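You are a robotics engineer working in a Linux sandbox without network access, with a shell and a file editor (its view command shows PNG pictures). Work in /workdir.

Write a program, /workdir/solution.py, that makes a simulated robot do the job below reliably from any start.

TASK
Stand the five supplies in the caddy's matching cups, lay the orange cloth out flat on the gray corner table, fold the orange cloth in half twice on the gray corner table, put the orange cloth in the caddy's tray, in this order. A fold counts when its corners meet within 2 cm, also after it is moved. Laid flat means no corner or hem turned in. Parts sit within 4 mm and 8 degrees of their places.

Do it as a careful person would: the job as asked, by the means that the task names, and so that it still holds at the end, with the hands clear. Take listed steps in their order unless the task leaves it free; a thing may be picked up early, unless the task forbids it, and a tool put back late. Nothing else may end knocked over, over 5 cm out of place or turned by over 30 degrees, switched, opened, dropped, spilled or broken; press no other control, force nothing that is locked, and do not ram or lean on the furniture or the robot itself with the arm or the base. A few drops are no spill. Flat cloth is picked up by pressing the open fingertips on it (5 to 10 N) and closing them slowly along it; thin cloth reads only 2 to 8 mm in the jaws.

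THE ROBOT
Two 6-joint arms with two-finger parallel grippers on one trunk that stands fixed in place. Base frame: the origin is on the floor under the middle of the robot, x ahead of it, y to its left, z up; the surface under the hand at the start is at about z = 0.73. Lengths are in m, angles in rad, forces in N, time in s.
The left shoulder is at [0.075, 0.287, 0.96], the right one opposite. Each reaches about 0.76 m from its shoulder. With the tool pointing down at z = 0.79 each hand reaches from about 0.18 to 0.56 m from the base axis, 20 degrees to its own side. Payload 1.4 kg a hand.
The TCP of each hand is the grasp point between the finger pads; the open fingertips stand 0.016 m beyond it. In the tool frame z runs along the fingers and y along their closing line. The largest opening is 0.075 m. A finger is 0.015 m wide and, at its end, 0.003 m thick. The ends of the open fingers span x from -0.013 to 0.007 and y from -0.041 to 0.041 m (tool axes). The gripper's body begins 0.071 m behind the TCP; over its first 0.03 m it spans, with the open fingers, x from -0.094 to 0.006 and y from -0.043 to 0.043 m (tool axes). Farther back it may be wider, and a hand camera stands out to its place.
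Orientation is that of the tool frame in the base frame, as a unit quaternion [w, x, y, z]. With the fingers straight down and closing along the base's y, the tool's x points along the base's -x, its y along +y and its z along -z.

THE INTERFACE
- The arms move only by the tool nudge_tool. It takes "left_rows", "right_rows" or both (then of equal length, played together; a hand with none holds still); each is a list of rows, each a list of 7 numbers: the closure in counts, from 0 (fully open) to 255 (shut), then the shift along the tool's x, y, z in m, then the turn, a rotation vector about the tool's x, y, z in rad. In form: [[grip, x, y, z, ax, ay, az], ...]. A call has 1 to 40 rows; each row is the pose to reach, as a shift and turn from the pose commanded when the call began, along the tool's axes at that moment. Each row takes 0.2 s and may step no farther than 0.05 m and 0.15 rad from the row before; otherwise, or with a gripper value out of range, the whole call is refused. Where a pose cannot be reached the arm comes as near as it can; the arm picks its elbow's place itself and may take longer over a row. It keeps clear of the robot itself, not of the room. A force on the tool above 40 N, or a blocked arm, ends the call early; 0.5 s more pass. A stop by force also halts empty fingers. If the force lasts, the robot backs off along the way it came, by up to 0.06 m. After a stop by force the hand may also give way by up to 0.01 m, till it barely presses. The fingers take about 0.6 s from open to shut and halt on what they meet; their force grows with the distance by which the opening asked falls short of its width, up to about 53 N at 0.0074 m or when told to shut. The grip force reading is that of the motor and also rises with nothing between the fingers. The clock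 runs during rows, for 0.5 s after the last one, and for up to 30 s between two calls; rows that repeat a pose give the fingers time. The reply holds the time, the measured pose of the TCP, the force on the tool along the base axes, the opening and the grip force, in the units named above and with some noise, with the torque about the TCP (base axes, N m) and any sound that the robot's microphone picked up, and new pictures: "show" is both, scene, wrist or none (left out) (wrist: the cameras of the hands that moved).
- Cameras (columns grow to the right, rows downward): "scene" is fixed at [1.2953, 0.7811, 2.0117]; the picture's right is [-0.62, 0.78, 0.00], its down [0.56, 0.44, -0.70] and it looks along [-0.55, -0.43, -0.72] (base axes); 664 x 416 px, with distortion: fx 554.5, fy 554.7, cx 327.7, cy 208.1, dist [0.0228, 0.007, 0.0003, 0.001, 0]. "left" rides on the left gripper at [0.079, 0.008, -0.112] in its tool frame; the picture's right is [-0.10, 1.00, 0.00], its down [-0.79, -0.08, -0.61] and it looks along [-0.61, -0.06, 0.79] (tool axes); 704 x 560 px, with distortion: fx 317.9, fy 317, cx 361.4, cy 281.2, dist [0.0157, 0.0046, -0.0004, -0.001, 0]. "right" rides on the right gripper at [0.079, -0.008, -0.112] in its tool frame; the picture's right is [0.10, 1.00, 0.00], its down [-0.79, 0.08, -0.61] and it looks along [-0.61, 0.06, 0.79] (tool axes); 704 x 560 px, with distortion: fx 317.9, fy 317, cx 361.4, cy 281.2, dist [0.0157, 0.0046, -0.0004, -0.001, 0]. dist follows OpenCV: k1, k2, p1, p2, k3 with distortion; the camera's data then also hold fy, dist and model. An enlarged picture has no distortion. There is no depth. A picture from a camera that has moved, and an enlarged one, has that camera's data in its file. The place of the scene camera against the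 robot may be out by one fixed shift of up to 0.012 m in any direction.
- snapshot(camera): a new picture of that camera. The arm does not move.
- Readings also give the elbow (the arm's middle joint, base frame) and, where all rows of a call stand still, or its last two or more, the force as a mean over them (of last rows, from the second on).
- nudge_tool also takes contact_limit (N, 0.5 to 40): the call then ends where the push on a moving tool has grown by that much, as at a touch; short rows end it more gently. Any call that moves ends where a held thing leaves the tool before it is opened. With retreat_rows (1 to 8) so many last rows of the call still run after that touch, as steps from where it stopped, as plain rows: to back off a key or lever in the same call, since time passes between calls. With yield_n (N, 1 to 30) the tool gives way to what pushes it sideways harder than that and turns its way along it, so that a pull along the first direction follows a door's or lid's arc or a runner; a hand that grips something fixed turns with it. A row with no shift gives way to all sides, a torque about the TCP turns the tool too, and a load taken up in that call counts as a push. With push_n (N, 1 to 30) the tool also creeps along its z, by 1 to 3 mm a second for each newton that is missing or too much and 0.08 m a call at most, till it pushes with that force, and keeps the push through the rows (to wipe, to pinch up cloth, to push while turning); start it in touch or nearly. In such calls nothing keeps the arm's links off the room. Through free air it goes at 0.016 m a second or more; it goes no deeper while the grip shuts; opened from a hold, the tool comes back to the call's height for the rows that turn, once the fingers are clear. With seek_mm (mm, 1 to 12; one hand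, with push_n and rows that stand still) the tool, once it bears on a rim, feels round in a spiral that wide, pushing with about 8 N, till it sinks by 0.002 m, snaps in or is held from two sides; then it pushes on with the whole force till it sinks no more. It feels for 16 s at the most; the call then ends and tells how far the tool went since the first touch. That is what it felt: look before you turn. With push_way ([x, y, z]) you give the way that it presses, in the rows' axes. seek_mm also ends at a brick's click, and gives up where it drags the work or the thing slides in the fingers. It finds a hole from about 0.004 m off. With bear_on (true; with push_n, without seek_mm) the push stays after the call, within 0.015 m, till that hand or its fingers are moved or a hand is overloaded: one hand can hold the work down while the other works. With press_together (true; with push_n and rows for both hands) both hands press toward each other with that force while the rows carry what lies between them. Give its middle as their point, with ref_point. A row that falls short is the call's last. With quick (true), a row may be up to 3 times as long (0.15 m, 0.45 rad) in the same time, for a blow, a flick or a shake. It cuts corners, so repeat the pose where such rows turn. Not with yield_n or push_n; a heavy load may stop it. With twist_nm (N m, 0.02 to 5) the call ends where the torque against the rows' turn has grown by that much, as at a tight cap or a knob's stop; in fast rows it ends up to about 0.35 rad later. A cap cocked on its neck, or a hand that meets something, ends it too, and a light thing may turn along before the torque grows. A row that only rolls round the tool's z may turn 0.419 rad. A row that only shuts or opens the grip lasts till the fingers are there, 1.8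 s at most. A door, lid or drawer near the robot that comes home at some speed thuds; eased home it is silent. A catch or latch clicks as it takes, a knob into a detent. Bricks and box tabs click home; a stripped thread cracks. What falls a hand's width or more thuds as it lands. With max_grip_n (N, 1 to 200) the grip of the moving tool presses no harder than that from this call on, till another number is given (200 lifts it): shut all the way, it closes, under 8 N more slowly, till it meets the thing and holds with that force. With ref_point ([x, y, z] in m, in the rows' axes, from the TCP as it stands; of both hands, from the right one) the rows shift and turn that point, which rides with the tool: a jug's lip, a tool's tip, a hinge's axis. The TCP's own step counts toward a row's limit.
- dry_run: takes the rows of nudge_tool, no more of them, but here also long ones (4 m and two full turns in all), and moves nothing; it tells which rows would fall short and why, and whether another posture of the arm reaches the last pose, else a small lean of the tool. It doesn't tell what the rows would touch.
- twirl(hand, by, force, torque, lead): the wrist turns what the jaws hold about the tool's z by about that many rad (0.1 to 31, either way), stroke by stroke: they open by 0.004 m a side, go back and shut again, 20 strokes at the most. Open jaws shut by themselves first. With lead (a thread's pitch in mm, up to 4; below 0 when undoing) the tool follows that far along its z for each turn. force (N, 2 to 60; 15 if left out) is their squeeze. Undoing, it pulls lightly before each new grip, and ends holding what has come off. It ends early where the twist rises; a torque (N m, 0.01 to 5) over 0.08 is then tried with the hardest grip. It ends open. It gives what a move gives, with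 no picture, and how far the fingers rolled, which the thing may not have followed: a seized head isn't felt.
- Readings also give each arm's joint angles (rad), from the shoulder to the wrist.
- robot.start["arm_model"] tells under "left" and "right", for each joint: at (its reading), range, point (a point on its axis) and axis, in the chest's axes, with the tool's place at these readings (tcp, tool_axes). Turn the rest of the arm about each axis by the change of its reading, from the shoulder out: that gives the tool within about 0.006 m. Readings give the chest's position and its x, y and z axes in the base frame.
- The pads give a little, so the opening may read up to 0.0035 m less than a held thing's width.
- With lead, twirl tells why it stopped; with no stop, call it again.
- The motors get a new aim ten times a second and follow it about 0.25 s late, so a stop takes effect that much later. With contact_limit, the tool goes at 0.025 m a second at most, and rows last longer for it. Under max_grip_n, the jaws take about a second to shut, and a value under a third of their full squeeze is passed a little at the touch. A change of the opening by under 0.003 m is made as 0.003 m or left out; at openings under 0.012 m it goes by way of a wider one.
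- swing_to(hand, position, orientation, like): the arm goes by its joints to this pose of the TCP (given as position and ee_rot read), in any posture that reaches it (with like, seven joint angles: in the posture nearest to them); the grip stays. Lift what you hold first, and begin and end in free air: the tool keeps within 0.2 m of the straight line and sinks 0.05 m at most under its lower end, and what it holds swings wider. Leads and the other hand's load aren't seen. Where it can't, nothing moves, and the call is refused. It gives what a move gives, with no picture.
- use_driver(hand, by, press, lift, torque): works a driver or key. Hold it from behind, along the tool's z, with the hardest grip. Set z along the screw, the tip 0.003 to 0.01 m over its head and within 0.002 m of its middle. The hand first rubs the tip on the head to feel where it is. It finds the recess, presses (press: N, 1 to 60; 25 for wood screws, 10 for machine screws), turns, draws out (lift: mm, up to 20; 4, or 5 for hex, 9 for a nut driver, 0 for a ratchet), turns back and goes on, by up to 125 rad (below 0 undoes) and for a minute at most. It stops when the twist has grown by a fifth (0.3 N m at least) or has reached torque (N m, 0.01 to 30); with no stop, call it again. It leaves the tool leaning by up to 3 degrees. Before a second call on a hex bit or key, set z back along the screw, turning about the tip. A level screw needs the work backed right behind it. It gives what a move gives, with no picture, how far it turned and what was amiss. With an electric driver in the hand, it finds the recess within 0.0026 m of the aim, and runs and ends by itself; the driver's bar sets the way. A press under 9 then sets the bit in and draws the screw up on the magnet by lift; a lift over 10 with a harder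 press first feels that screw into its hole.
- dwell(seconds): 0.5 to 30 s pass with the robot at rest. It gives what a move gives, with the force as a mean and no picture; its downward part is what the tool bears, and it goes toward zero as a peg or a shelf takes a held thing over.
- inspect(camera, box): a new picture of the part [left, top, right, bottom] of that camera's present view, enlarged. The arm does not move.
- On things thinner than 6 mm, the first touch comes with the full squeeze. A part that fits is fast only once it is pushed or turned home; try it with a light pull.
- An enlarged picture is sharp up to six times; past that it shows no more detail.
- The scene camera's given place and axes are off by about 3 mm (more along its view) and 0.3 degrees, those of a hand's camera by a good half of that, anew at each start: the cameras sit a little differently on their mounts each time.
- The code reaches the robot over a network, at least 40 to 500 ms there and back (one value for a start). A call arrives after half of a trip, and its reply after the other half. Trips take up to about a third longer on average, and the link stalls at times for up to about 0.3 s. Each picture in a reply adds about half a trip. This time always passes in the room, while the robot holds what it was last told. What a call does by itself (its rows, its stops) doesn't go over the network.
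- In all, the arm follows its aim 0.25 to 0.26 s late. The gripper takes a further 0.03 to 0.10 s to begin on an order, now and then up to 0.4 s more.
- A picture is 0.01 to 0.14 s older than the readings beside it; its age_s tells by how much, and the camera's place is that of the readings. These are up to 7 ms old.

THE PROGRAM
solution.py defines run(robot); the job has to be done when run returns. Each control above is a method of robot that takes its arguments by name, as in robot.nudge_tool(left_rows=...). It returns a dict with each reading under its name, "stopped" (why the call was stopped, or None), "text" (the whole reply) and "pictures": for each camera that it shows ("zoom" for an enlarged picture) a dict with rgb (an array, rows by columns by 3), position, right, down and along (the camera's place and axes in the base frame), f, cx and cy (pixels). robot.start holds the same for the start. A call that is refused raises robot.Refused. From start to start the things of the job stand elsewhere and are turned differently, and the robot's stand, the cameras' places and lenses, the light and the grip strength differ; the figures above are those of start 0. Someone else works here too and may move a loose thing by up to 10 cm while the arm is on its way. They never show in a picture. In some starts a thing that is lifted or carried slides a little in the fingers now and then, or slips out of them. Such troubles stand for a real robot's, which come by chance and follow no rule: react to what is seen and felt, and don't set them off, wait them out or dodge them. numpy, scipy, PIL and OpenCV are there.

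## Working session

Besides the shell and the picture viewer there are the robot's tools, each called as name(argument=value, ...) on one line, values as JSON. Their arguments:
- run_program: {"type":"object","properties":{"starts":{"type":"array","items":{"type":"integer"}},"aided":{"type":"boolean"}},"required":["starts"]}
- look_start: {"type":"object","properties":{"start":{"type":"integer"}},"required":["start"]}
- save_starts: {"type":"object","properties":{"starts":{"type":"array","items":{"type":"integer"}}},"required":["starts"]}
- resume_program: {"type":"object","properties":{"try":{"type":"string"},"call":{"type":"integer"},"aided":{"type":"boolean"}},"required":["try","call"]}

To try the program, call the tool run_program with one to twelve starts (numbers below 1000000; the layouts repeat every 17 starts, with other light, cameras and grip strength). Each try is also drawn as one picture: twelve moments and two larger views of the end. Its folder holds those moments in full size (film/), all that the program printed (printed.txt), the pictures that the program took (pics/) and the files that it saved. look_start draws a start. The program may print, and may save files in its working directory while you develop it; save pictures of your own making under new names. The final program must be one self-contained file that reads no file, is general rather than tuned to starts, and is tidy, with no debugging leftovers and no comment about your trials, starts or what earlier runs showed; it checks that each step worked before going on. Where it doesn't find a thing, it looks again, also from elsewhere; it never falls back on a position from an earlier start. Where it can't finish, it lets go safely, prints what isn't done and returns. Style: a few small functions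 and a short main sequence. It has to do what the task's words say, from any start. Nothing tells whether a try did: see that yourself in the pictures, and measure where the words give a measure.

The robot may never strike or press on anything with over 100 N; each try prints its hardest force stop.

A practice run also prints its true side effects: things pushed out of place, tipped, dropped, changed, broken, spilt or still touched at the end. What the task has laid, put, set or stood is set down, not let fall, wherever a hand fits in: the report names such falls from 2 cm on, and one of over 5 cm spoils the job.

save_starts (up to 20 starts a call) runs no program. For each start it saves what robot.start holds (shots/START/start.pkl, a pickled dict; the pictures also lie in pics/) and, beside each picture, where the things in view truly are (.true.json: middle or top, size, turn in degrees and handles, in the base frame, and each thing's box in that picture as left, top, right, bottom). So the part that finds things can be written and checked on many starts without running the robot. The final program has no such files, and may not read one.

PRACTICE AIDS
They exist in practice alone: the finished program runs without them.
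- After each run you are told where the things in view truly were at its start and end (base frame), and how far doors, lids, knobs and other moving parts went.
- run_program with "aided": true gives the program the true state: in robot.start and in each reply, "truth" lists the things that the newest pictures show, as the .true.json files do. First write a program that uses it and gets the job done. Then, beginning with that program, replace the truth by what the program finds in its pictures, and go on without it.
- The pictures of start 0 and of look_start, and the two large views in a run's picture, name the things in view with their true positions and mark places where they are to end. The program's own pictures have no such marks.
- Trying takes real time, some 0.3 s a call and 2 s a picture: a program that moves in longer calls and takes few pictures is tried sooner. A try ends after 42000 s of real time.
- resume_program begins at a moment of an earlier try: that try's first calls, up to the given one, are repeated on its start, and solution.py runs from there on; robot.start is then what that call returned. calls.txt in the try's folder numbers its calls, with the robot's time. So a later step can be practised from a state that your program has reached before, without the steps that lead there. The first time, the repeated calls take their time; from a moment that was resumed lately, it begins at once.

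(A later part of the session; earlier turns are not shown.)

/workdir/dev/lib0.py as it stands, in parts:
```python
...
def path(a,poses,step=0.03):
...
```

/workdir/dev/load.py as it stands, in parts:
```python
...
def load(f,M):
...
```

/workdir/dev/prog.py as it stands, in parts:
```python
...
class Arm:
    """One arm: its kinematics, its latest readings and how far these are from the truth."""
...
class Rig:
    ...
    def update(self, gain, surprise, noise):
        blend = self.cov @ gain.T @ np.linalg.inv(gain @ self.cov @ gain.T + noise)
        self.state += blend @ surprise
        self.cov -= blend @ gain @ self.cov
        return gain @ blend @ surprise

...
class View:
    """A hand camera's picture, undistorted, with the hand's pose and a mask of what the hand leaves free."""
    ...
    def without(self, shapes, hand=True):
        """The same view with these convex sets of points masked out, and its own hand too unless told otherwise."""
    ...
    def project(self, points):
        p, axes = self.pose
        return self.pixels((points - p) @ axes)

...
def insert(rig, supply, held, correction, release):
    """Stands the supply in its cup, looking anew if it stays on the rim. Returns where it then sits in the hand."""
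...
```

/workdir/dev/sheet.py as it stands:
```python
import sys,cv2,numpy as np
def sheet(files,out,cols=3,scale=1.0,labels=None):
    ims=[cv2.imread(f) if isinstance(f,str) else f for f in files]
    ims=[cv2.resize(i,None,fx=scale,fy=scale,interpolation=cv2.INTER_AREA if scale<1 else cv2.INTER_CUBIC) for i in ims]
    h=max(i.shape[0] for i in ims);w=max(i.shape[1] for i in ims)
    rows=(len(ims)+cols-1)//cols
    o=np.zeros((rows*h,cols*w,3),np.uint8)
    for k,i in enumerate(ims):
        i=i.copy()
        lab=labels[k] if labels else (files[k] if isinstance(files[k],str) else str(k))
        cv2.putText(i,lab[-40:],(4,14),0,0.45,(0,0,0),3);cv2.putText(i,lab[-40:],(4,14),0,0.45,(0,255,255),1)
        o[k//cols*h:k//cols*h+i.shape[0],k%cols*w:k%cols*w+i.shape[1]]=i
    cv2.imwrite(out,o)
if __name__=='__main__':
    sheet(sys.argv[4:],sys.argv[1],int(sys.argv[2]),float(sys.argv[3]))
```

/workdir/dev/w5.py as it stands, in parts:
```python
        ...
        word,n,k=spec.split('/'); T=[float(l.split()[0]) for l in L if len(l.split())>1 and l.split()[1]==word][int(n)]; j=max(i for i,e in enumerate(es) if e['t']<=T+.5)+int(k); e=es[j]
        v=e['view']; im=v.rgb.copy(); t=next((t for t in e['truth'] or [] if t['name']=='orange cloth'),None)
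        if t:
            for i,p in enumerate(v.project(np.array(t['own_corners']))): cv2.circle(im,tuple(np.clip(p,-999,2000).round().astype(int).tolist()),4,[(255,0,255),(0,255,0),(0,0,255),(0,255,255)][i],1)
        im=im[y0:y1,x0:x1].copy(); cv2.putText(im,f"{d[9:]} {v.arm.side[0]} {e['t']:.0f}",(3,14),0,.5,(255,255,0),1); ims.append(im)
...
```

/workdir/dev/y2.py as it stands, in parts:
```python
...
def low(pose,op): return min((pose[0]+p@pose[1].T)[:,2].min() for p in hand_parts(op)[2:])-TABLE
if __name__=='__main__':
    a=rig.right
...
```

```bash
cd /workdir; cat runs/034_start144/log.txt runs/034_start144/printed.txt; grep -n "40 N" runs/034_start144/trace.txt | cut -c1-300; python dev/sheet.py dev/s1.png 3 .75 runs/034_start144/z*.jpg
```

```text
274 packet =20/20 [[4,-1,1],[3,11,3],[-2,-9,1],[-6,-2,2]] top 23
274  packet [141,161,135,160] [424,166] 81
297  scoop rest [-2,-10,4] 6 left went [0,50] [12,-50,0] tip [0,0,0] corners [[11,-46],[11,-45],[11,-46],[10,-46]]
306  shut 3.0 [-2,8,8] 
314 lifted =17/17 [[5,-3,1],[3,10,3],[-2,-7,1],[-6,0,2]] top 64
314   tip [420,165,48] 
317 gate =18/18 [[5,-2,1],[2,11,3],[-2,-8,1],[-6,-1,2]] top 68
317   tip [322,-45,49] [('carry',1)]
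320 wall =14/14 [[6,-5,1],[3,9,3],[-2,-4,1],[-6,1,2]] top 68
320   tip [306,-145,49] 
324 in =13/13 [[6,-7,5],[4,6,8],[-3,1,5],[-5,0,7]] top 39
324   tip [306,-235,17] 
326 opened =14/14 [[6,-7,5],[4,6,7],[-4,1,5],[-6,1,7]] top 30
328 out =14/14 [[6,-7,5],[4,6,7],[-4,1,5],[-6,1,7]] top 28
333 tray =14/14 [[6,-7,5],[4,6,7],[-4,1,5],[-6,1,7]] top 28
333  K [-98,83,6]
1:1 269.3 {'left_rows': 11} | l [0.369 0.361 1.025] q[-0.13  0.18  1.45  1.43  1.49 -1.09] w0.0 F[-5.3, -1.4, -2.6] ['stops so far: 1, the hardest at 40 N']
2:2 270.1 {'show': 'wrist', 'left_rows': 1} | l [0.369 0.361 1.025] q[-0.13  0.18  1.45  1.42  1.49 -1.09] w0.0 F[-2.4, -0.9, -2.0] ['stops so far: 1, the hardest at 40 N']
3:3 273.5 {'left_rows': 13} | l [0.309 0.229 1.016] q[0.21 0.02 1.66 1.35 1.6  0.46] w0.0 F[0.0, 1.3, 0.0] ['stops so far: 1, the hardest at 40 N']
4:4 274.3 {'show': 'wrist', 'left_rows': 1} | l [0.309 0.229 1.016] q[0.21 0.02 1.66 1.35 1.6  0.46] w0.0 F[1.3, -0.1, 0.2] ['stops so far: 1, the hardest at 40 N']
5:5 277.0 {'right_rows': 9} | r [0.428 0.146 0.832] q[0.68 0.96 1.34 0.1  0.98 0.95] w0.0498 F[-1.0, 0.0, 1.8] ['stops so far: 1, the hardest at 40 N']
6:6 277.8 {'show': 'wrist', 'right_rows': 1} | r [0.428 0.146 0.832] q[0.68 0.96 1.34 0.1  0.98 0.95] w0.0498 F[0.1, 0.6, 0.5] ['stops so far: 1, the hardest at 40 N']
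7:7 279.0 {'right_rows': 3} | r [0.431 0.152 0.772] q[0.68 1.13 1.27 0.02 0.97 0.97] w0.0498 F[-6.0, -5.8, 3.0] ['stops so far: 1, the hardest at 40 N']
8:8 279.8 {'right_rows': 1} | r [0.428 0.162 0.776] q[0.7  1.13 1.25 0.03 0.98 0.97] w0.0498 F[-3.6, -3.4, 0.8] ['stops so far: 1, the hardest at 40 N']
9:9 280.5 {'right_rows': 1} | r [0.429 0.162 0.776] q[0.7  1.13 1.25 0.03 0.98 0.97] w0.0498 F[-0.5, -0.8, 0.6] ['stops so far: 1, the hardest at 40 N']
10:10 281.9 {'right_rows': 4} | r [0.427 0.162 0.766] q[0.7  1.15 1.25 0.01 0.98 0.97] w0.0498 F[-0.8, -0.6, 1.5] ['stops so far: 1, the hardest at 40 N']
11:11 283.2 {'right_rows': 4} | r [0.427 0.162 0.765] q[0.7  1.15 1.25 0.01 0.98 0.97] w0.0494 F[-3.8, -3.2, 5.4] ['stops so far: 1, the hardest at 40 N']
12:12 288.1 {'left_rows': 21} | l [0.448 0.295 0.784] q[-0.1   0.69  1.71  0.82  1.11 -1.72] w0.03 F[0.3, 0.1, 0.5] ['stops so far: 1, the hardest at 40 N']
13:13 289.1 {'left_rows': 2} | l [0.443 0.293 0.756] q[-0.1   0.77  1.71  0.78  1.09 -1.73] w0.03 F[-1.6, 0.1, 1.1] ['stops so far: 1, the hardest at 40 N']
14:14 289.9 {'left_rows': 1} | l [0.446 0.293 0.756] q[-0.1   0.76  1.71  0.76  1.09 -1.73] w0.03 F[-1.1, 0.0, 0.0] ['stops so far: 1, the hardest at 40 N']
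15:15 290.8 {'left_rows': 2} | l [0.448 0.293 0.753] q[-0.1   0.77  1.71  0.75  1.09 -1.73] w0.03 F[-4.3, -0.9, 3.3] ['stops so far: 1, the hardest at 40 N']
16:16 291.6 {'show': 'wrist', 'right_rows': 1} | r [0.427 0.162 0.765] q[0.7  1.16 1.25 0.01 0.98 0.97] w0.0494 F[-3.8, -4.3, 5.1] ['stops so far: 1, the hardest at 40 N']
17:17 293.1 {'push_n': 4, 'push_way': [0.48, -0.0, 0.88], 'left_rows': 4} | l [0.448 0.293 0.753] q[-0.1   0.78  1.71  0.74  1.09 -1.73] w0.03 F[-2.7, -0.4, 5.7] ['stops so far: 1, the hardest at 40 N']
18:18 295.9 {'push_n': 4, 'push_way': [0.48, -0.0, 0.88], 'left_rows': 11} | l [0.454 0.242 0.753] q[ 0.04  0.74  1.78  0.6   1.08 -1.55] w0.03 F[5.0, 2.3, 6.0] ['stops so far: 1, the hardest at 40 N']
19:19 296.6 {'show': 'wrist', 'right_rows': 1} | r [0.427 0.162 0.765] q[0.7  1.16 1.25 0.01 0.98 0.97] w0.0494 F[-4.0, -4.4, 5.9] ['stops so far: 1, the hardest at 40 N']
20:20 298.1 {'right_rows': 4} | r [0.427 0.162 0.766] q[0.7  1.16 1.24 0.01 0.98 0.97] w0.0498 F[-2.0, -1.8, 3.0] ['stops so far: 1, the hardest at 40 N']
21:21 299.7 {'right_rows': 5} | r [0.423 0.153 0.754] q[ 0.69  1.16  1.29 -0.01  0.98  0.97] w0.0163 F[1.6, 1.8, 0.7] ['stops so far: 1, the hardest at 40 N']
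22:22 301.6 {'max_grip_n': 25, 'right_rows': 1} | r [0.424 0.155 0.755] q[ 0.69  1.16  1.3  -0.05  0.97  0.97] w0.0034 F[1.4, 1.2, 0.6] ['stops so far: 1, the hardest at 40 N']
23:23 302.5 {'max_grip_n': 200, 'right_rows': 2} | r [0.424 0.155 0.755] q[ 0.69  1.16  1.3  -0.05  0.97  0.97] w0.003 F[0.5, 0.8, 1.5] ['stops so far: 1, the hardest at 40 N']
24:24 304.1 {'left_rows': 5} | l [0.442 0.263 0.78 ] q[-0.02  0.69  1.74  0.78  1.08 -1.64] w0.03 F[0.1, 0.6, -1.5] ['stops so far: 1, the hardest at 40 N']
25:25 304.9 {'show': 'wrist', 'right_rows': 1} | r [0.424 0.155 0.755] q[ 0.69  1.16  1.3  -0.05  0.97  0.97] w0.003 F[0.3, -0.1, 1.9] ['stops so far: 1, the hardest at 40 N']
26:26 305.7 {'show': 'wrist', 'left_rows': 1} | l [0.442 0.263 0.78 ] q[-0.02  0.69  1.74  0.78  1.08 -1.64] w0.03 F[-0.5, -0.8, -1.7] ['stops so far: 1, the hardest at 40 N']
27:27 310.4 {'left_rows': 20} | l [0.282 0.421 1.018] q[-0.46  0.09  1.58  1.44  1.56 -0.38] w0.03 F[-1.0, -0.6, -2.4] ['stops so far: 1, the hardest at 40 N']
28:28 311.8 {'right_rows': 4} | r [0.421 0.148 0.772] q[ 0.68  1.09  1.38 -0.08  0.95  0.99] w0.003 F[4.4, 3.7, -3.8] ['stops so far: 1, the hardest at 40 N']
29:29 312.7 {'right_rows': 2} | r [0.424 0.154 0.791] q[ 0.68  1.06  1.39 -0.13  0.93  1.02] w0.003 F[4.5, 3.7, -2.6] ['stops so far: 1, the hardest at 40 N']
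30:30 313.5 {'show': 'wrist', 'right_rows': 1} | r [0.424 0.154 0.791] q[ 0.68  1.06  1.39 -0.13  0.93  1.02] w0.003 F[4.2, 2.6, -1.3] ['stops so far: 1, the hardest at 40 N']
31:31 316.6 {'right_rows': 12} | r [ 0.326 -0.056  0.792] q[ 0.35  0.61  2.35 -0.4   0.7   0.67] w0.003 F[3.1, 1.9, -2.5] ['stops so far: 1, the hardest at 40 N']
32:32 317.4 {'show': 'wrist', 'right_rows': 1} | r [ 0.326 -0.056  0.792] q[ 0.35  0.61  2.35 -0.4   0.7   0.67] w0.003 F[2.6, 1.4, -2.5] ['stops so far: 1, the hardest at 40 N']
33:33 319.5 {'right_rows': 7} | r [ 0.31  -0.156  0.791] q[0.03 0.56 2.38 0.04 0.59 0.16] w0.003 F[-2.0, 0.6, -1.2] ['stops so far: 1, the hardest at 40 N']
34:34 320.2 {'show': 'wrist', 'right_rows': 1} | r [ 0.31  -0.156  0.791] q[0.03 0.56 2.38 0.04 0.59 0.16] w0.003 F[-1.5, 0.8, -1.4] ['stops so far: 1, the hardest at 40 N']
35:35 322.8 {'right_rows': 9} | r [ 0.311 -0.24   0.765] q[-0.21  0.63  2.27  0.34  0.73 -0.21] w0.003 F[-1.3, 1.9, 0.2] ['stops so far: 1, the hardest at 40 N']
36:36 323.5 {'right_rows': 1} | r [ 0.31  -0.243  0.762] q[-0.22  0.63  2.27  0.34  0.76 -0.21] w0.003 F[-1.6, 1.9, 1.5] ['stops so far: 1, the hardest at 40 N']
37:37 324.3 {'show': 'wrist', 'right_rows': 1} | r [ 0.31  -0.243  0.762] q[-0.22  0.63  2.27  0.34  0.76 -0.21] w0.003 F[-0.3, 1.5, 0.8] ['stops so far: 1, the hardest at 40 N']
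38:38 325.8 {'right_rows': 4} | r [ 0.307 -0.233  0.769] q[-0.18  0.59  2.29  0.33  0.76 -0.16] w0.0395 F[1.7, -1.8, -2.6] ['stops so far: 1, the hardest at 40 N']
39:39 328.5 {'right_rows': 10} | r [ 0.304 -0.276  0.789] q[-0.33  0.57  2.21  0.59  0.78 -0.38] w0.0395 F[-1.2, 1.6, -1.1] ['stops so far: 1, the hardest at 40 N']
40:40 330.8 {'right_rows': 8} | r [ 0.305 -0.283  0.924] q[-0.35  0.23  2.02  1.13  0.78 -0.39] w0.0395 F[-0.5, 0.8, -1.9] ['stops so far: 1, the hardest at 40 N']
41:41 333.0 {'right_rows': 8} | r [ 0.281 -0.419  1.02 ] q[-0.41  0.07  1.6   1.47  1.55 -0.46] w0.0395 F[-3.6, 1.0, -3.5] ['stops so far: 1, the hardest at 40 N']
```

View /workdir/dev/s1.png

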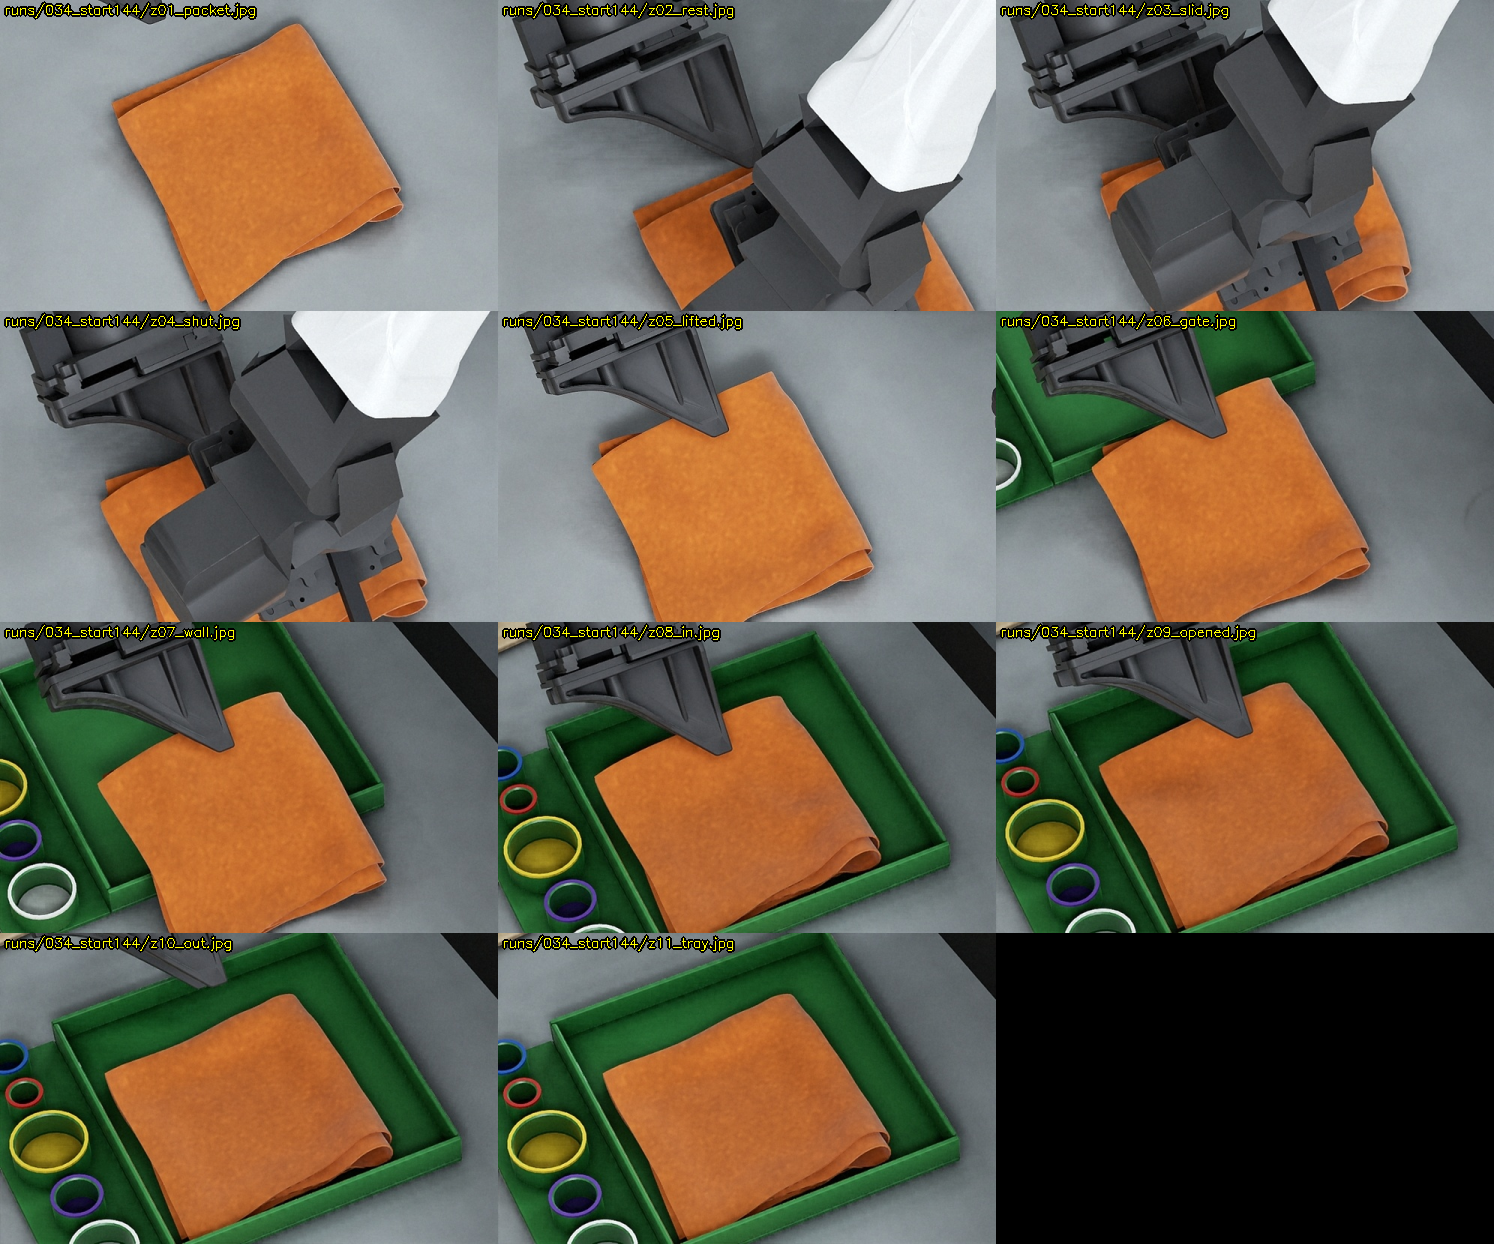

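```bash
cd /workdir; cat dev/load.py; cat dev/w5.py; cat > dev/hv.py <<'E'
"""hv.py cols scale run side t0 t1 [more triples]: hand views with true corners"""
import sys; sys.path.insert(0,'/workdir/dev')
import pickle,numpy as np,cv2,importlib.util as I
import prog as M
def views(run):
    f=open(f'/workdir/runs/{run}/views.pkl','rb')
    while 1:
        try: e=pickle.load(f)
        except EOFError: return
        v=M.View.__new__(M.View); v.__dict__.update(e['view']); a=M.Arm.__new__(M.Arm); a.__dict__.update(e['view']['arm']); v.arm=a
        v.rgb=cv2.imdecode(e['jpg'],1); v.whole=cv2.imdecode(e['whole'],0); v.maps={}; v.free=v.without([]).free
        t=next((t for t in e['truth'] or [] if t['name']=='orange cloth'),None); v.C=np.array(t['own_corners']) if t else None; v.t=e['t']; v.e=e; yield v
def sheet(ims,cols,scale,out='/workdir/dev/s1.png'):
    ims=[cv2.resize(i,None,fx=scale,fy=scale,interpolation=cv2.INTER_AREA) for i in ims]; ims+=[ims[0]*0]*(-len(ims)%cols)
    cv2.imwrite(out,np.vstack([np.hstack(ims[i:i+cols]) for i in range(0,len(ims),cols)]))
def drawn(v,label):
    im=v.rgb[...,::-1].copy()
    if v.C is not None:
        for p in v.project(v.C): cv2.circle(im,tuple(int(np.clip(x,-9999,9999)) for x in p),3,(255,0,0),1)
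    cv2.putText(im,label,(5,25),0,.8,(0,255,255),2); return im
if __name__=='__main__':
    cols,scale=int(sys.argv[1]),float(sys.argv[2]); ims=[]
    for spec in sys.argv[3:]:
        run,side,a,b=spec.split(':'); ims+=[drawn(v,f'{run[-6:]} {v.arm.side} {v.t:.0f}') for v in views(run) if v.arm.side[0] in side and float(a)<=v.t<=float(b)]
    sheet(ims,cols,scale)
E
python dev/hv.py 3 .7 033_start144:l:215:265
```

```text
import pickle,glob,cv2,numpy as np
def load(f,M):
    out=[]
    with open(f,'rb') as h:
        while True:
            try: e=pickle.load(h)
            except EOFError: break
            a=M.Arm.__new__(M.Arm); a.__dict__=e['view']['arm']; v=M.View.__new__(M.View); v.__dict__=e['view']; v.arm=a; e['view']=v; out.append(e)
            if 'jpg' in e: v.rgb=cv2.imdecode(e.pop('jpg'),1); v.whole=cv2.imdecode(e.pop('whole'),0); v.maps={}; v.free=v.without([]).free
            if 'whole' not in v.__dict__: v.whole=np.uint8(v.rgb.max(2)>0); v.hand=[v.pixels(p) for p in M.hand_parts(a.width)[:5]]
    return out
NAMES=dict(white='alcohol bottle',purple='glue stick',yellow='grease jar',red='needle tube',blue='oil bottle')
def truth(es):
    T={}
    for e in es: T.update({t['name']:t for t in e['truth'] or []})
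    return T
import sys; sys.path[:0]=['dev']
import prog as M; from prog import *; from load import *
# usage: cols x0,y0,x1,y1 run:index,index...
ims=[]; x0,y0,x1,y1=map(int,sys.argv[2].split(','))
for a in sys.argv[3:]:
    d,idx=a.split(':',1); es=load(f'runs/{d}/views.pkl',M); L=open(f'runs/{d}/log.txt').read().split('\n')
    for spec in idx.split(','):
        word,n,k=spec.split('/'); T=[float(l.split()[0]) for l in L if len(l.split())>1 and l.split()[1]==word][int(n)]; j=max(i for i,e in enumerate(es) if e['t']<=T+.5)+int(k); e=es[j]
        v=e['view']; im=v.rgb.copy(); t=next((t for t in e['truth'] or [] if t['name']=='orange cloth'),None)
        if t:
            for i,p in enumerate(v.project(np.array(t['own_corners']))): cv2.circle(im,tuple(np.clip(p,-999,2000).round().astype(int).tolist()),4,[(255,0,255),(0,255,0),(0,0,255),(0,255,255)][i],1)
        im=im[y0:y1,x0:x1].copy(); cv2.putText(im,f"{d[9:]} {v.arm.side[0]} {e['t']:.0f}",(3,14),0,.5,(255,255,0),1); ims.append(im)
n=int(sys.argv[1]); ims+=[ims[0]*0]*(-len(ims)%n); im=np.vstack([np.hstack(ims[i:i+n]) for i in range(0,len(ims),n)]); s=min(1.5,1400/im.shape[1])
cv2.imwrite('dev/s1.png',cv2.resize(im,None,fx=s,fy=s,interpolation=cv2.INTER_AREA)[...,::-1])
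```

View /workdir/dev/s1.png

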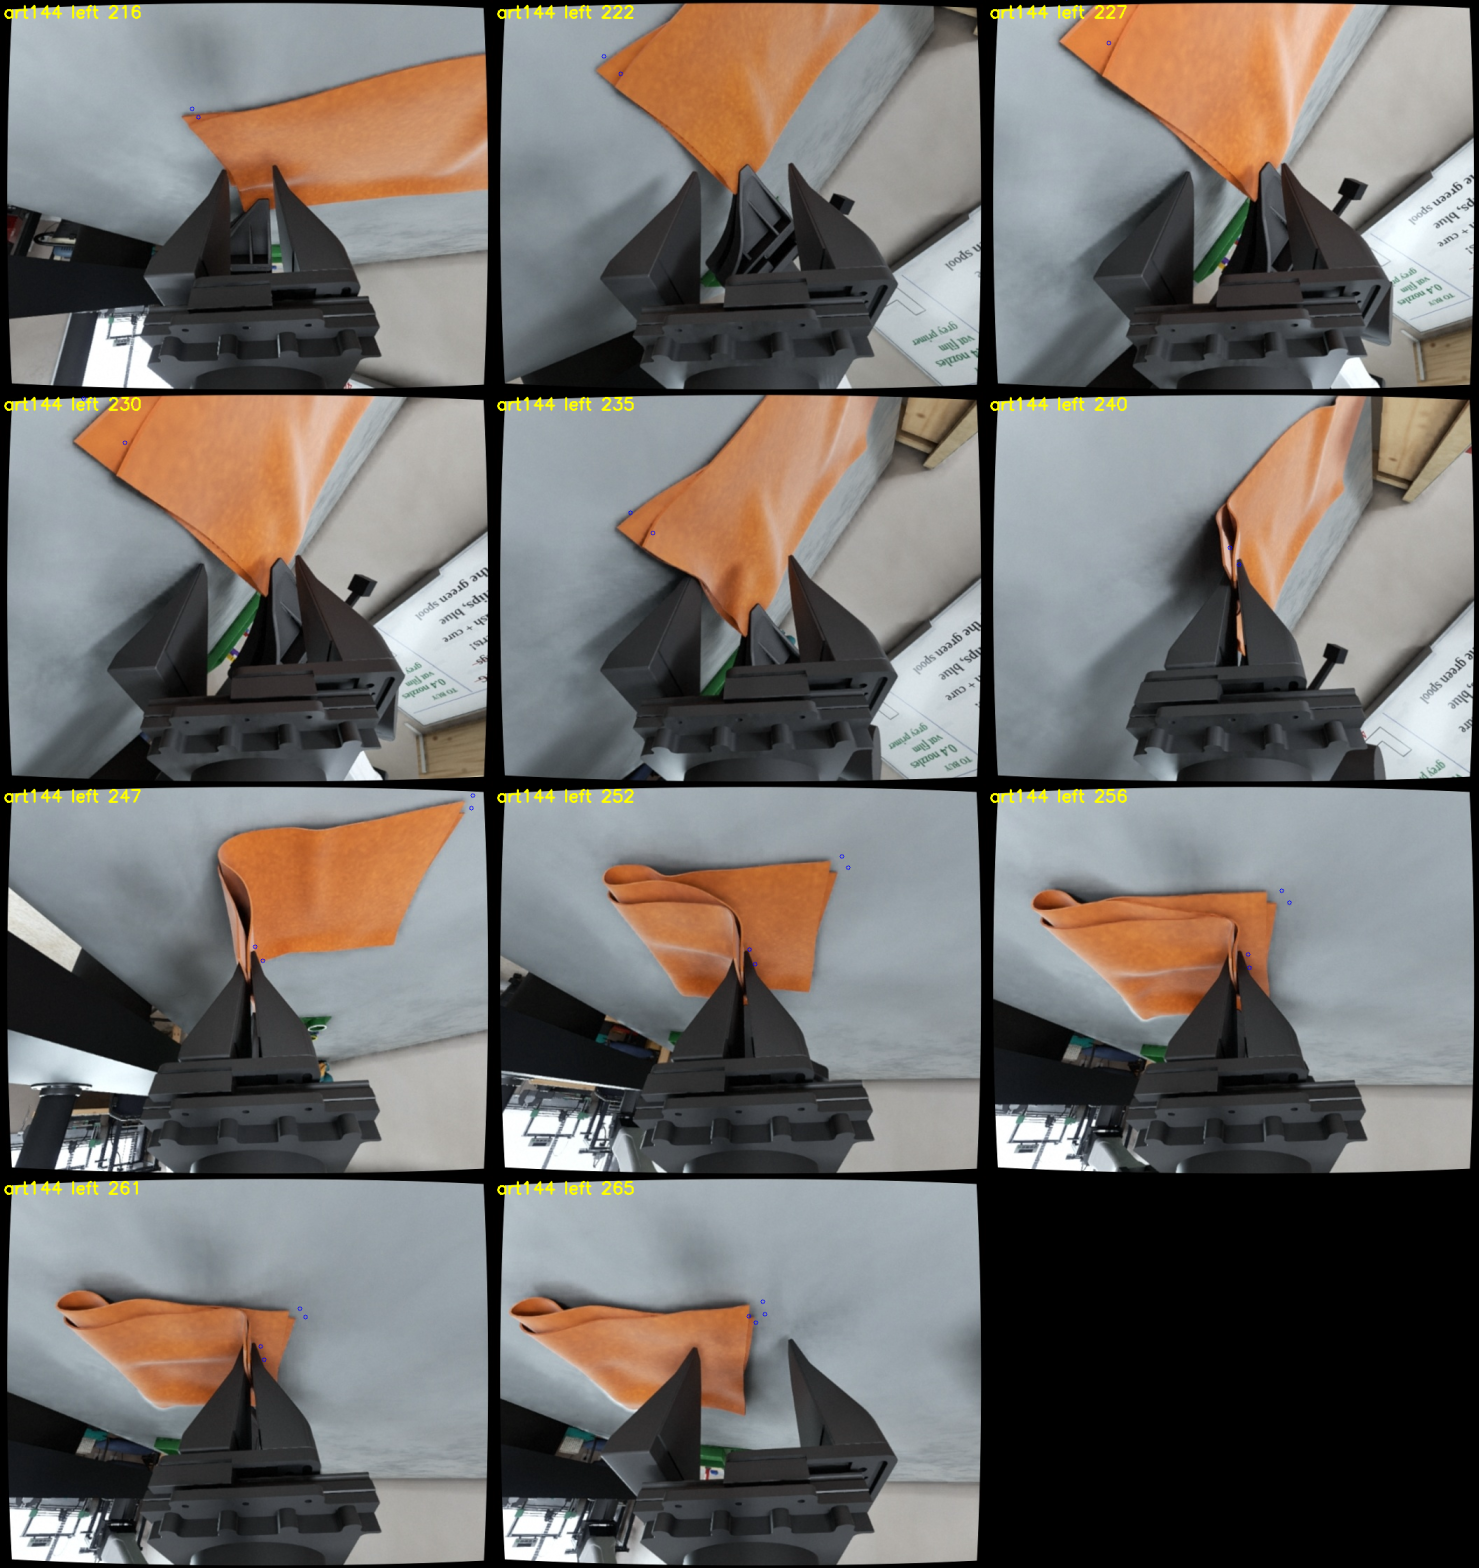

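```bash
cd /workdir; python dev/hv.py 4 .52 033_start144:r:180:265 034_start144:r:270:330
```

```text
(no output)
```

View /workdir/dev/s1.png

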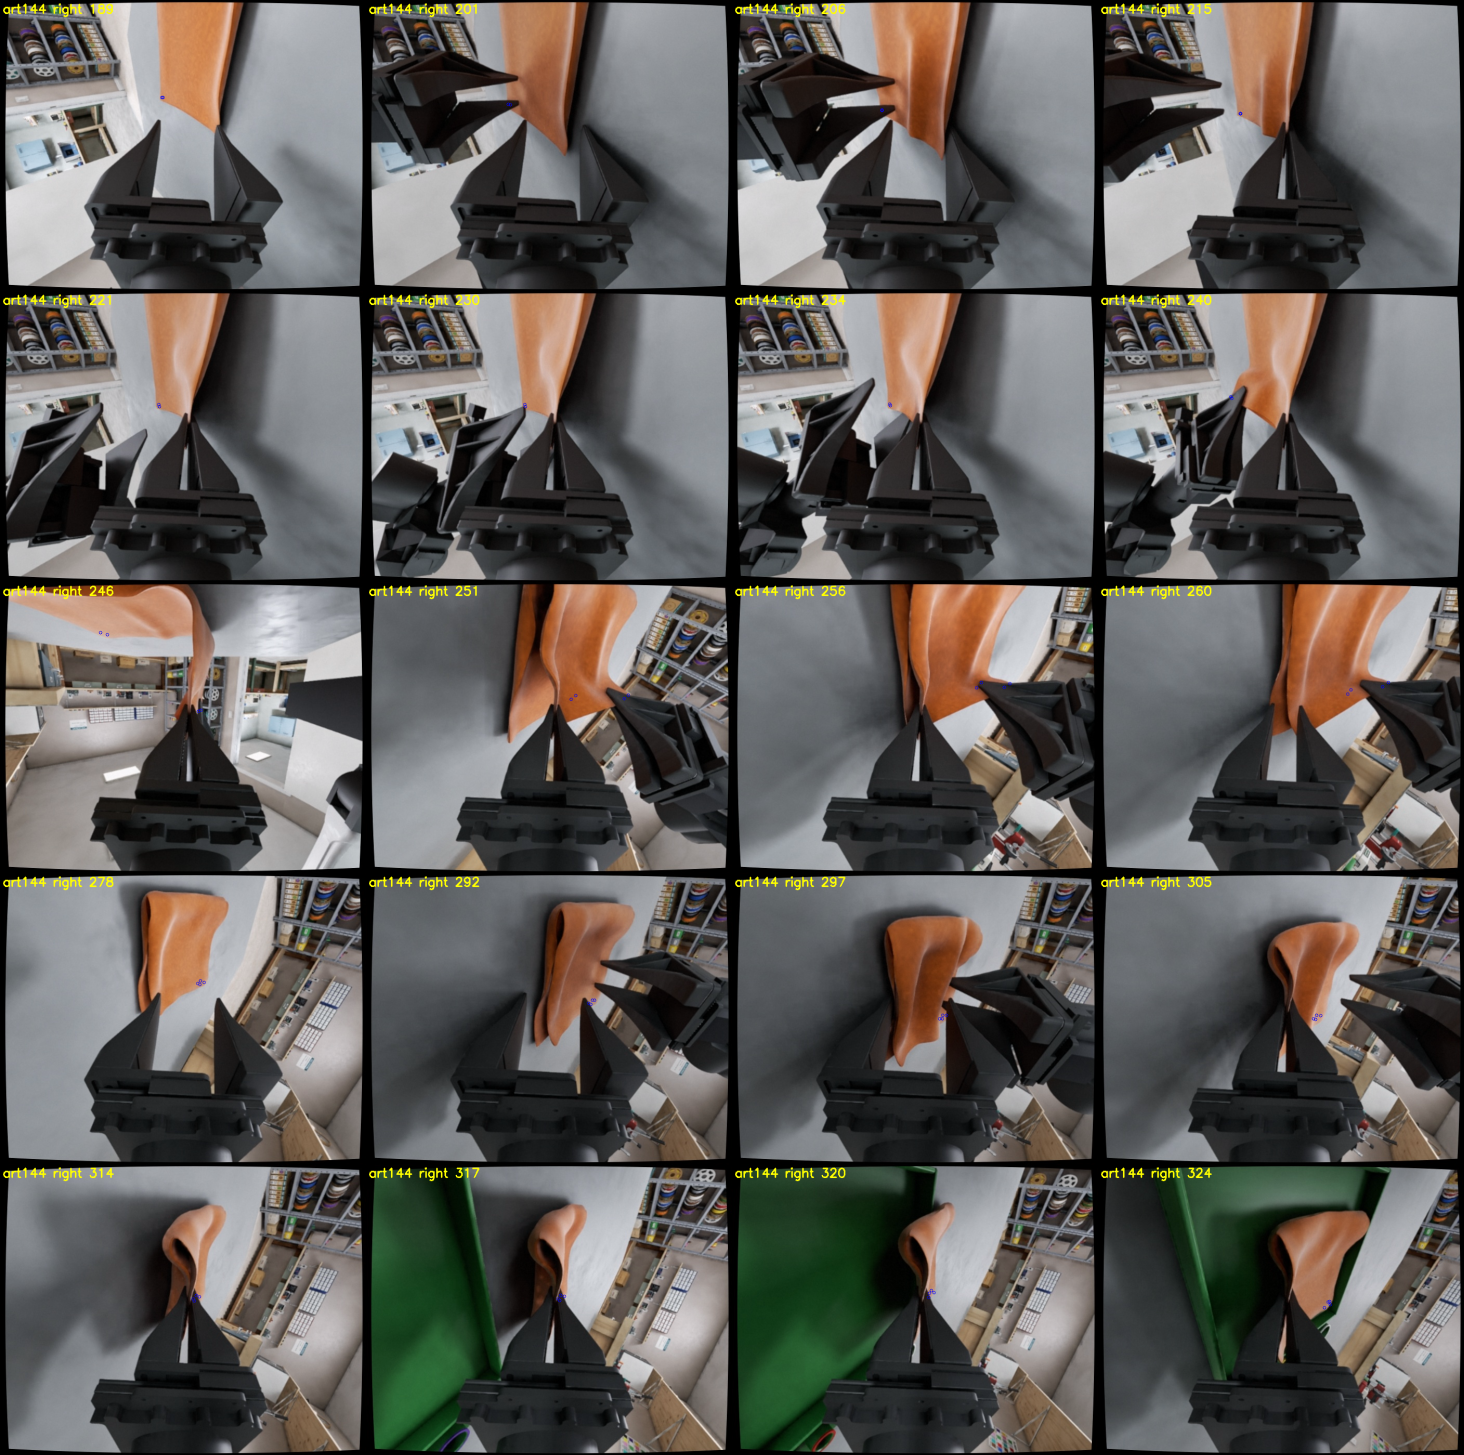

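```bash
cd /workdir; cat src/d_supplies.py; sed -n 50,109p src/c_plan.py
```

```text
# ---------------------------------------------------------------- standing the supplies in their cups

def following(pose, old, new):
    """The pose moved along with a supply that goes from the old place to the new one."""
    swing = turn(np.cross(old[3:], new[3:]))
    return new[:3] + swing @ (pose[0] - old[:3]), swing @ pose[1]


def holds(arm, supply):
    return abs(arm.width - 2 * supply.radius + .001) < .005


def take(rig, supply, grip, opening):
    """Checks the supply's place from close by and grips it. Returns where it sits in the hand, or None."""
    arm, old = rig.right, supply.place
    arm.opening, heading = opening, heading_of(-grip[1][:, 0])
    radial, tilt = heading_of(grip[0] - arm.shoulder), np.clip(np.arcsin(-grip[1][2, 0]), 0, .2)
    visit(rig, arm, (look_at(level(old, max(old[2], TABLE + .03)), h, tilt + more, .24, .3)
                     for h in (heading, radial) for more in (0, .15, .3, .45)))
    place, (match,) = supply.checked([rig.look(arm)], old)
    supply.place = place if match > (.6 if supply.colour == 'white' else .7) else None
    if supply.place is None or place[3:] @ old[3:] < .95:
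        return None
    grip = following(grip, old, place)
    rig.move({arm: [arm.leaned((level(grip[0], TABLE + .13), grip[1])), raised(grip, .04)]})
    rig.settle({arm: raised(grip, .04)}, .004, 2)
    rig.move({arm: [grip]}, step=.012)
    rig.settle({arm: grip}, .003, 3)
    held = in_hand(arm.pose, place) * [1, 0, 1, 1, 0, 1]
    rig.set_fingers([arm], 0, max_grip_n=45)
    supply.place = None
    return held if holds(arm, supply) else None


def watch(rig, point):
    """Sets the left hand where its camera sees the point aslant from the left."""
    rig.left.opening, heading = 0, heading_of(rig.caddy[1][:, 1])
    visit(rig, rig.left, (look_at(point, heading + swing, tilt, distance, .33)
                          for distance in (.42, .47, .37) for swing in (-.95, -1.2, -.7, -1.5) for tilt in (.55, .7, .4)))


def sighted(rig, supply, held):
    """The views of the watching and the carrying hand, with their poses refined by the caddy."""
    views = rig.look(rig.left), rig.look(rig.right)
    rig.cov[:3, :3] += np.diag([.002, .002, .01]) ** 2  # a touch shifts the caddy
    sight_caddy(rig, views, [supply.surface(in_room(rig.right.pose, held))])
    return views


def regard(rig, supply, held):
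    """Looks at the supply in the hand with both cameras. Returns where it now sits and the correction of the hand's pose."""
    side, own = sighted(rig, supply, held)
    expected = in_room(own.pose, held)
    nearer = [points for s in rig.supplies if s.done for points in [s.surface(s.in_cup(rig.caddy))]
              if norm(points.mean(0) - side.eye) < norm(expected[:3] - side.eye)]
    views, fits = [own.without([], hand=False), side.without(nearer + rig.right.shapes())], []
    for wide in .6, 2.5:
        spread = np.kron(np.eye(2), own.pose[1]) * [.003 * wide, .0015, .005 * wide, .06 * wide, .015, .06 * wide]
        place, matches = supply.fit(views, in_room(own.pose, held), spread @ spread.T, (6, 4, 4, 3, 2, 2))
        fits.append((matches.sum() - .05 * wide, in_hand(own.pose, place)))
    return max(fits, key=lambda fit: fit[0])[1], own.correction


class Landing:
    """The last centimetres of the held supply's way to its seat."""

    def __init__(self, rig, supply, held, correction, seat):
        self.rig, self.arm, self.supply, self.held, self.correction, self.seat = rig, rig.right, supply, held, correction, seat
        self.owed = 0.  # how far the hand has been sent down without going

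    @property
    def foot(self):
        place = in_room(twisted(self.arm.pose, self.correction), self.held)
        return place[:3] - self.supply.half * place[3:]

    @property
    def off(self):
        """From where the foot belongs to where it is."""
        return self.foot - self.seat[:3] + self.supply.half * self.seat[3:]

    def steer(self, *shifts):
        self.rig.play({self.arm: [self.arm.steering(self.foot, shift) for shift in shifts]})

    @property
    def borne(self):
        return self.owed > .02 or self.owed > .003 and self.arm.push > 2.5

    def aim(self, height):
        """Sinks to just over this height above the seat, closing in on the middle meanwhile."""
        for _ in range(6):
            gap = self.off[2] - height
            if norm(self.off[:2]) < .002 and gap < .007:
                return
            shift = level(-self.off, -np.clip(.6 * (gap - .003), 0, .008) if gap > .001 else .006)
            self.steer(shift / 2, shift)

    def sink(self, stroke):
        before = self.off[2]
        self.steer(-stroke / 2 * UP, -stroke * UP)
        self.owed = max(self.owed + stroke + 2 * (self.off[2] - before), 0)

    def enter(self):
        """Lowers it into its cup, sliding it about under a light push if it rests on the rim. Tells whether it went in."""
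        self.aim(RIM - FLOOR)
        for spot in [np.zeros(3)] + [radius * way(angle) for radius in (.0035, .007) for angle in np.arange(7) * np.pi / 3.5]:
            for _ in range(12 if not spot.any() else 3):
                miss, before = (spot - self.off)[:2], self.off[2]
                if before < .01:
                    return True
                if norm(miss) > .0012 and before > .0135:
                    self.steer(miss * (1 + .7 * self.borne))
                    self.owed = max(self.owed + 2 * min(self.off[2] - before + .001, 0), 0)
                elif self.borne:
                    break
                if not self.borne:
                    self.sink(.005)
        return self.off[2] < .01

    def rest(self):
        """Goes down till it is there or something bears it, and takes the push off."""
        for _ in range(12):
            if self.off[2] > -.007 and not self.borne:
                self.sink(np.clip(self.off[2], .003, .007))
        self.steer(np.clip(self.arm.push / 450, .002, .01) * UP)


def insert(rig, supply, held, correction, release):
    """Stands the supply in its cup, looking anew if it stays on the rim. Returns where it then sits in the hand."""
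    arm, depth = rig.right, RIM - FLOOR
    for _ in range(3):
        if (release[1] @ held[3:])[2] < .93 or not holds(arm, supply):
            break
        upright = twisted(following(release, in_room(release, held), supply.in_cup(rig.caddy)), -correction)
        rig.move({arm: [raised(upright, depth + .026), raised(upright, depth + .016)]}, step=.02)
        landing = Landing(rig, supply, held, sighted(rig, supply, held)[1].correction, supply.in_cup(rig.caddy))
        if norm(landing.off[:2]) < .015 and holds(arm, supply):
            supply.done = landing.enter()
            if supply.done:
                landing.rest()
                break
        rig.move({arm: [raised(arm.pose, .02 + landing.owed), arm.leaned(raised(upright, .07 + landing.owed))]}, step=.015)
        held, correction = regard(rig, supply, held)
    return held


def set_down(rig, supply, held, correction, release, seat):
    """Lowers the supply to a seat on a flat surface."""
    arm, release = rig.right, twisted(following(release, in_room(release, held), seat), -correction)
    rig.move({arm: [raised(release, .03), raised(release, .018)]}, step=.02)
    rig.settle({arm: raised(release, .012)}, .004, 2)
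    Landing(rig, supply, held, correction, seat).rest()
    supply.place = seat if holds(arm, supply) else None


def put(rig, supply, held, goal, grip):
    """Carries the supply to its cup or the tray; the tray also takes what will not go in its cup, else it goes back."""
    arm, goals, home = rig.right, ['cup', 'cup', 'stand', 'stand', 'lay'], in_room(grip, held)
    for goal in goals[goals.index(goal):]:
        planner = Planner(rig, supply)
        release = holds(arm, supply) and planner.cheapest(planner.releases(goal, held), 99)[1]
        if not release:
            continue
        rig.move({arm: arm.route(arm.leaned(raised(release, .06)), TRANSIT)})
        seat, correction, caddy = in_room(release, held), np.zeros(6), rig.caddy
        if goal == 'lay':
            sight_caddy(rig, [rig.look(arm)], [supply.surface(in_room(arm.pose, held))])
        elif holds(arm, supply):
            watch(rig, seat[:3] + .01 * UP)
            held, correction = regard(rig, supply, held)
        as_planned = goal == 'lay' or apart(caddy, rig.caddy) < .015 and (release[1] @ held[3:])[2] > .97
        if as_planned and holds(arm, supply):
            if goal != 'cup':
                return set_down(rig, supply, held, correction, release, np.r_[seat[:3] + rig.caddy[0] - caddy[0], seat[3:]])
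            held = insert(rig, supply, held, correction, release)
            if supply.done:
                return
        park(rig, rig.left)
    if holds(arm, supply):
        rig.move({arm: arm.route(arm.leaned(raised(grip, .06)), TRANSIT)})
        set_down(rig, supply, held, np.zeros(6), grip, home)


def let_go(rig, opening):
    """Opens the right hand gently, draws it straight up and takes the left one out of its way."""
    arm = rig.right
    arm.opening = min(arm.width, opening)
    rig.set_fingers([arm], opening, 3)
    rig.move({arm: [arm.leaned(raised(arm.pose, .05))]}, step=.015)
    if rig.left.pose[0][1] < .35:
        park(rig, rig.left)


def view_caddy(rig):
    """Views of the caddy from two sides by the right hand, by which its place is refined."""
    arm, (origin, axes), views = rig.right, rig.caddy, []
    arm.opening, point = 0, origin + .03 * axes[:, 1]
    for swings in (.4, .2, 0), (-.4, -.6, -.2):
        if visit(rig, arm, (look_at(point, heading_of(axes[:, 1]) + swing, tilt, .35) for swing in swings for tilt in (.3, .5, .1))):
            views.append(rig.look(arm))
    if not views or not sight_caddy(rig, views):
        calibrate(rig, arm)
    return views


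def check_cups(rig):
    """Notes which supplies truly stand in their cups; of a white one in the shade only the cap stands out."""
    views = view_caddy(rig)
    for supply in rig.supplies:
        seat = supply.in_cup(rig.caddy)
        place, matches = supply.checked(views, seat)
        cap = max(sample(view.colour('white'), view.project(place[None, :3] + supply.half * UP))[0] for view in views)
        supply.done = norm(place[:3] - seat[:3]) < .008 and (matches.max() > .4 or supply.colour == 'white' and cap > .3)


def stand_supplies(rig):
    """Brings every supply to its cup, the standing and easy ones first."""
    last_seen = None
    for _ in range(22):
        if all(s.done for s in rig.supplies):
            check_cups(rig)
        if any(not s.done and s.place is None for s in rig.supplies):
            survey(rig, last_seen)
        plans = []
        for supply in sorted((s for s in rig.supplies if not s.done and s.place is not None), key=lambda s: s.place[5] < .9):
            planner = Planner(rig, supply)
            plans.append((*planner.plan(), supply, planner.opening))
            if plans[-1][0] < 5:
                break
        cost, grip, goal, supply, opening = min(plans, key=lambda plan: plan[0], default=[None] * 5)
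        if not grip:
            break
        last_seen = supply.place[:3]
        held = take(rig, supply, grip, opening)
        if held is not None:
            put(rig, supply, held, goal, rig.right.pose)
        let_go(rig, opening)
    missing = [s.name for s in rig.supplies if not s.done]
    if missing:
        raise Failed('not in their cups: ' + ', '.join(missing))
class Planner:
    """Chooses how the right hand takes one supply and where it sets it down, clear of everything else."""

    def __init__(self, rig, supply):
        self.rig, self.supply, self.opening = rig, supply, 2 * supply.radius + .016
        self.room, (origin, axes) = Room(rig, self.opening, supply), rig.caddy
        spots = origin + np.array([(0, -.035, 0), (-.04, -.045, 0), (.04, -.045, 0), (0, 0, 0), (0, -.07, 0)]) @ axes.T
        self.spots = [spot for spot in spots if all(norm((other - spot)[:, :2]).min() > .06 for other in self.room.supplies)]

    def cost(self, pose):
        p, axes = pose
        reach = [norm((point - self.rig.right.shoulder)[:2]) for point in (p, p - .2 * axes[:, 2])]
        if reach[1] > max(.44, reach[0] + .02):  # the wrist would swing out over unseen ground
            return np.inf
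        roll = 1 - axes[:2, 0] @ unit((self.rig.right.shoulder - p)[:2])
        return (max(0, .012 - self.room.gap(pose)) / .004) ** 2 + 6 * (1 + axes[2, 2]) + .3 * roll + 3 * apart((p, self.rig.right.pose[1]), pose)

    def cheapest(self, options, limit):
        """Of options that are tuples of poses, the cheapest one under the limit that the arm can reach."""
        arm = self.rig.right
        for cost, poses in sorted(((sum(map(self.cost, poses)), poses) for poses in options), key=lambda o: o[0]):
            if cost >= limit:
                break
            if all(arm.reaches(raised(pose, up)) for pose in poses for up in (.035, 0)):
                if all(self.rig.allows({arm: arm.route(pose, TRANSIT)}) for pose in poses):
                    return cost, poses[0]
        return np.inf, None

    def grips(self, place, angle, along):
        """Poses that grip the supply `along` its axis from its middle, with the fingers at this angle to it."""
        axis = np.array([-np.sin(angle), 0, -np.cos(angle)])
        return [raised(pose, .005 * (place[5] <= .9)) for pose in holdings(place, np.r_[-along * axis, axis])]

    def releases(self, goal, held):
        supply, floor = self.supply, TABLE + FLOOR
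        if goal == 'cup':
            return [(pose,) for pose in holdings(supply.in_cup(self.rig.caddy), held)]
        if goal == 'stand':
            return [(pose,) for spot in self.spots for pose in holdings(supply.resting(spot, z=floor), held)]
        places = [supply.resting(spot, heading, floor) for spot in self.spots for heading in np.arange(12) * np.pi / 6]
        return [(*holdings(place, held), *self.grips(place, -.8, supply.grip)) for place in places]

    def plan(self):
        """Cost, grip and goal: straight to the cup, else stood in the tray, else laid there the right way round."""
        supply, best = self.supply, (np.inf, None, None)
        if supply.place[5] > .9:
            upright = [(angle, supply.grip) for angle in (0, .15, .3, .45, -.2, .6, .75)]
            stages = ('cup', upright, 0), ('stand', upright, 10)
        else:
            across = [(side * np.pi / 2 + tilt, along) for tilt in (0, .25, -.25, .5) for side in (1, -1) for along in (0, .015, -.015)]
            stages = ('stand', [(angle, supply.grip) for angle in (-.8, -.72, -.88)], 0), ('lay', across, 8)
        for goal, choices, detour in stages:
            for angle, along in choices:
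                limit = min(best[0], 60) - detour
                taking, grip = self.cheapest(zip(self.grips(supply.place, angle, along)), limit)
                if grip:
                    leaving, release = self.cheapest(self.releases(goal, in_hand(grip, supply.place)), limit - taking)
                    if release:
                        best = taking + leaving + detour, grip, goal
        return best
```

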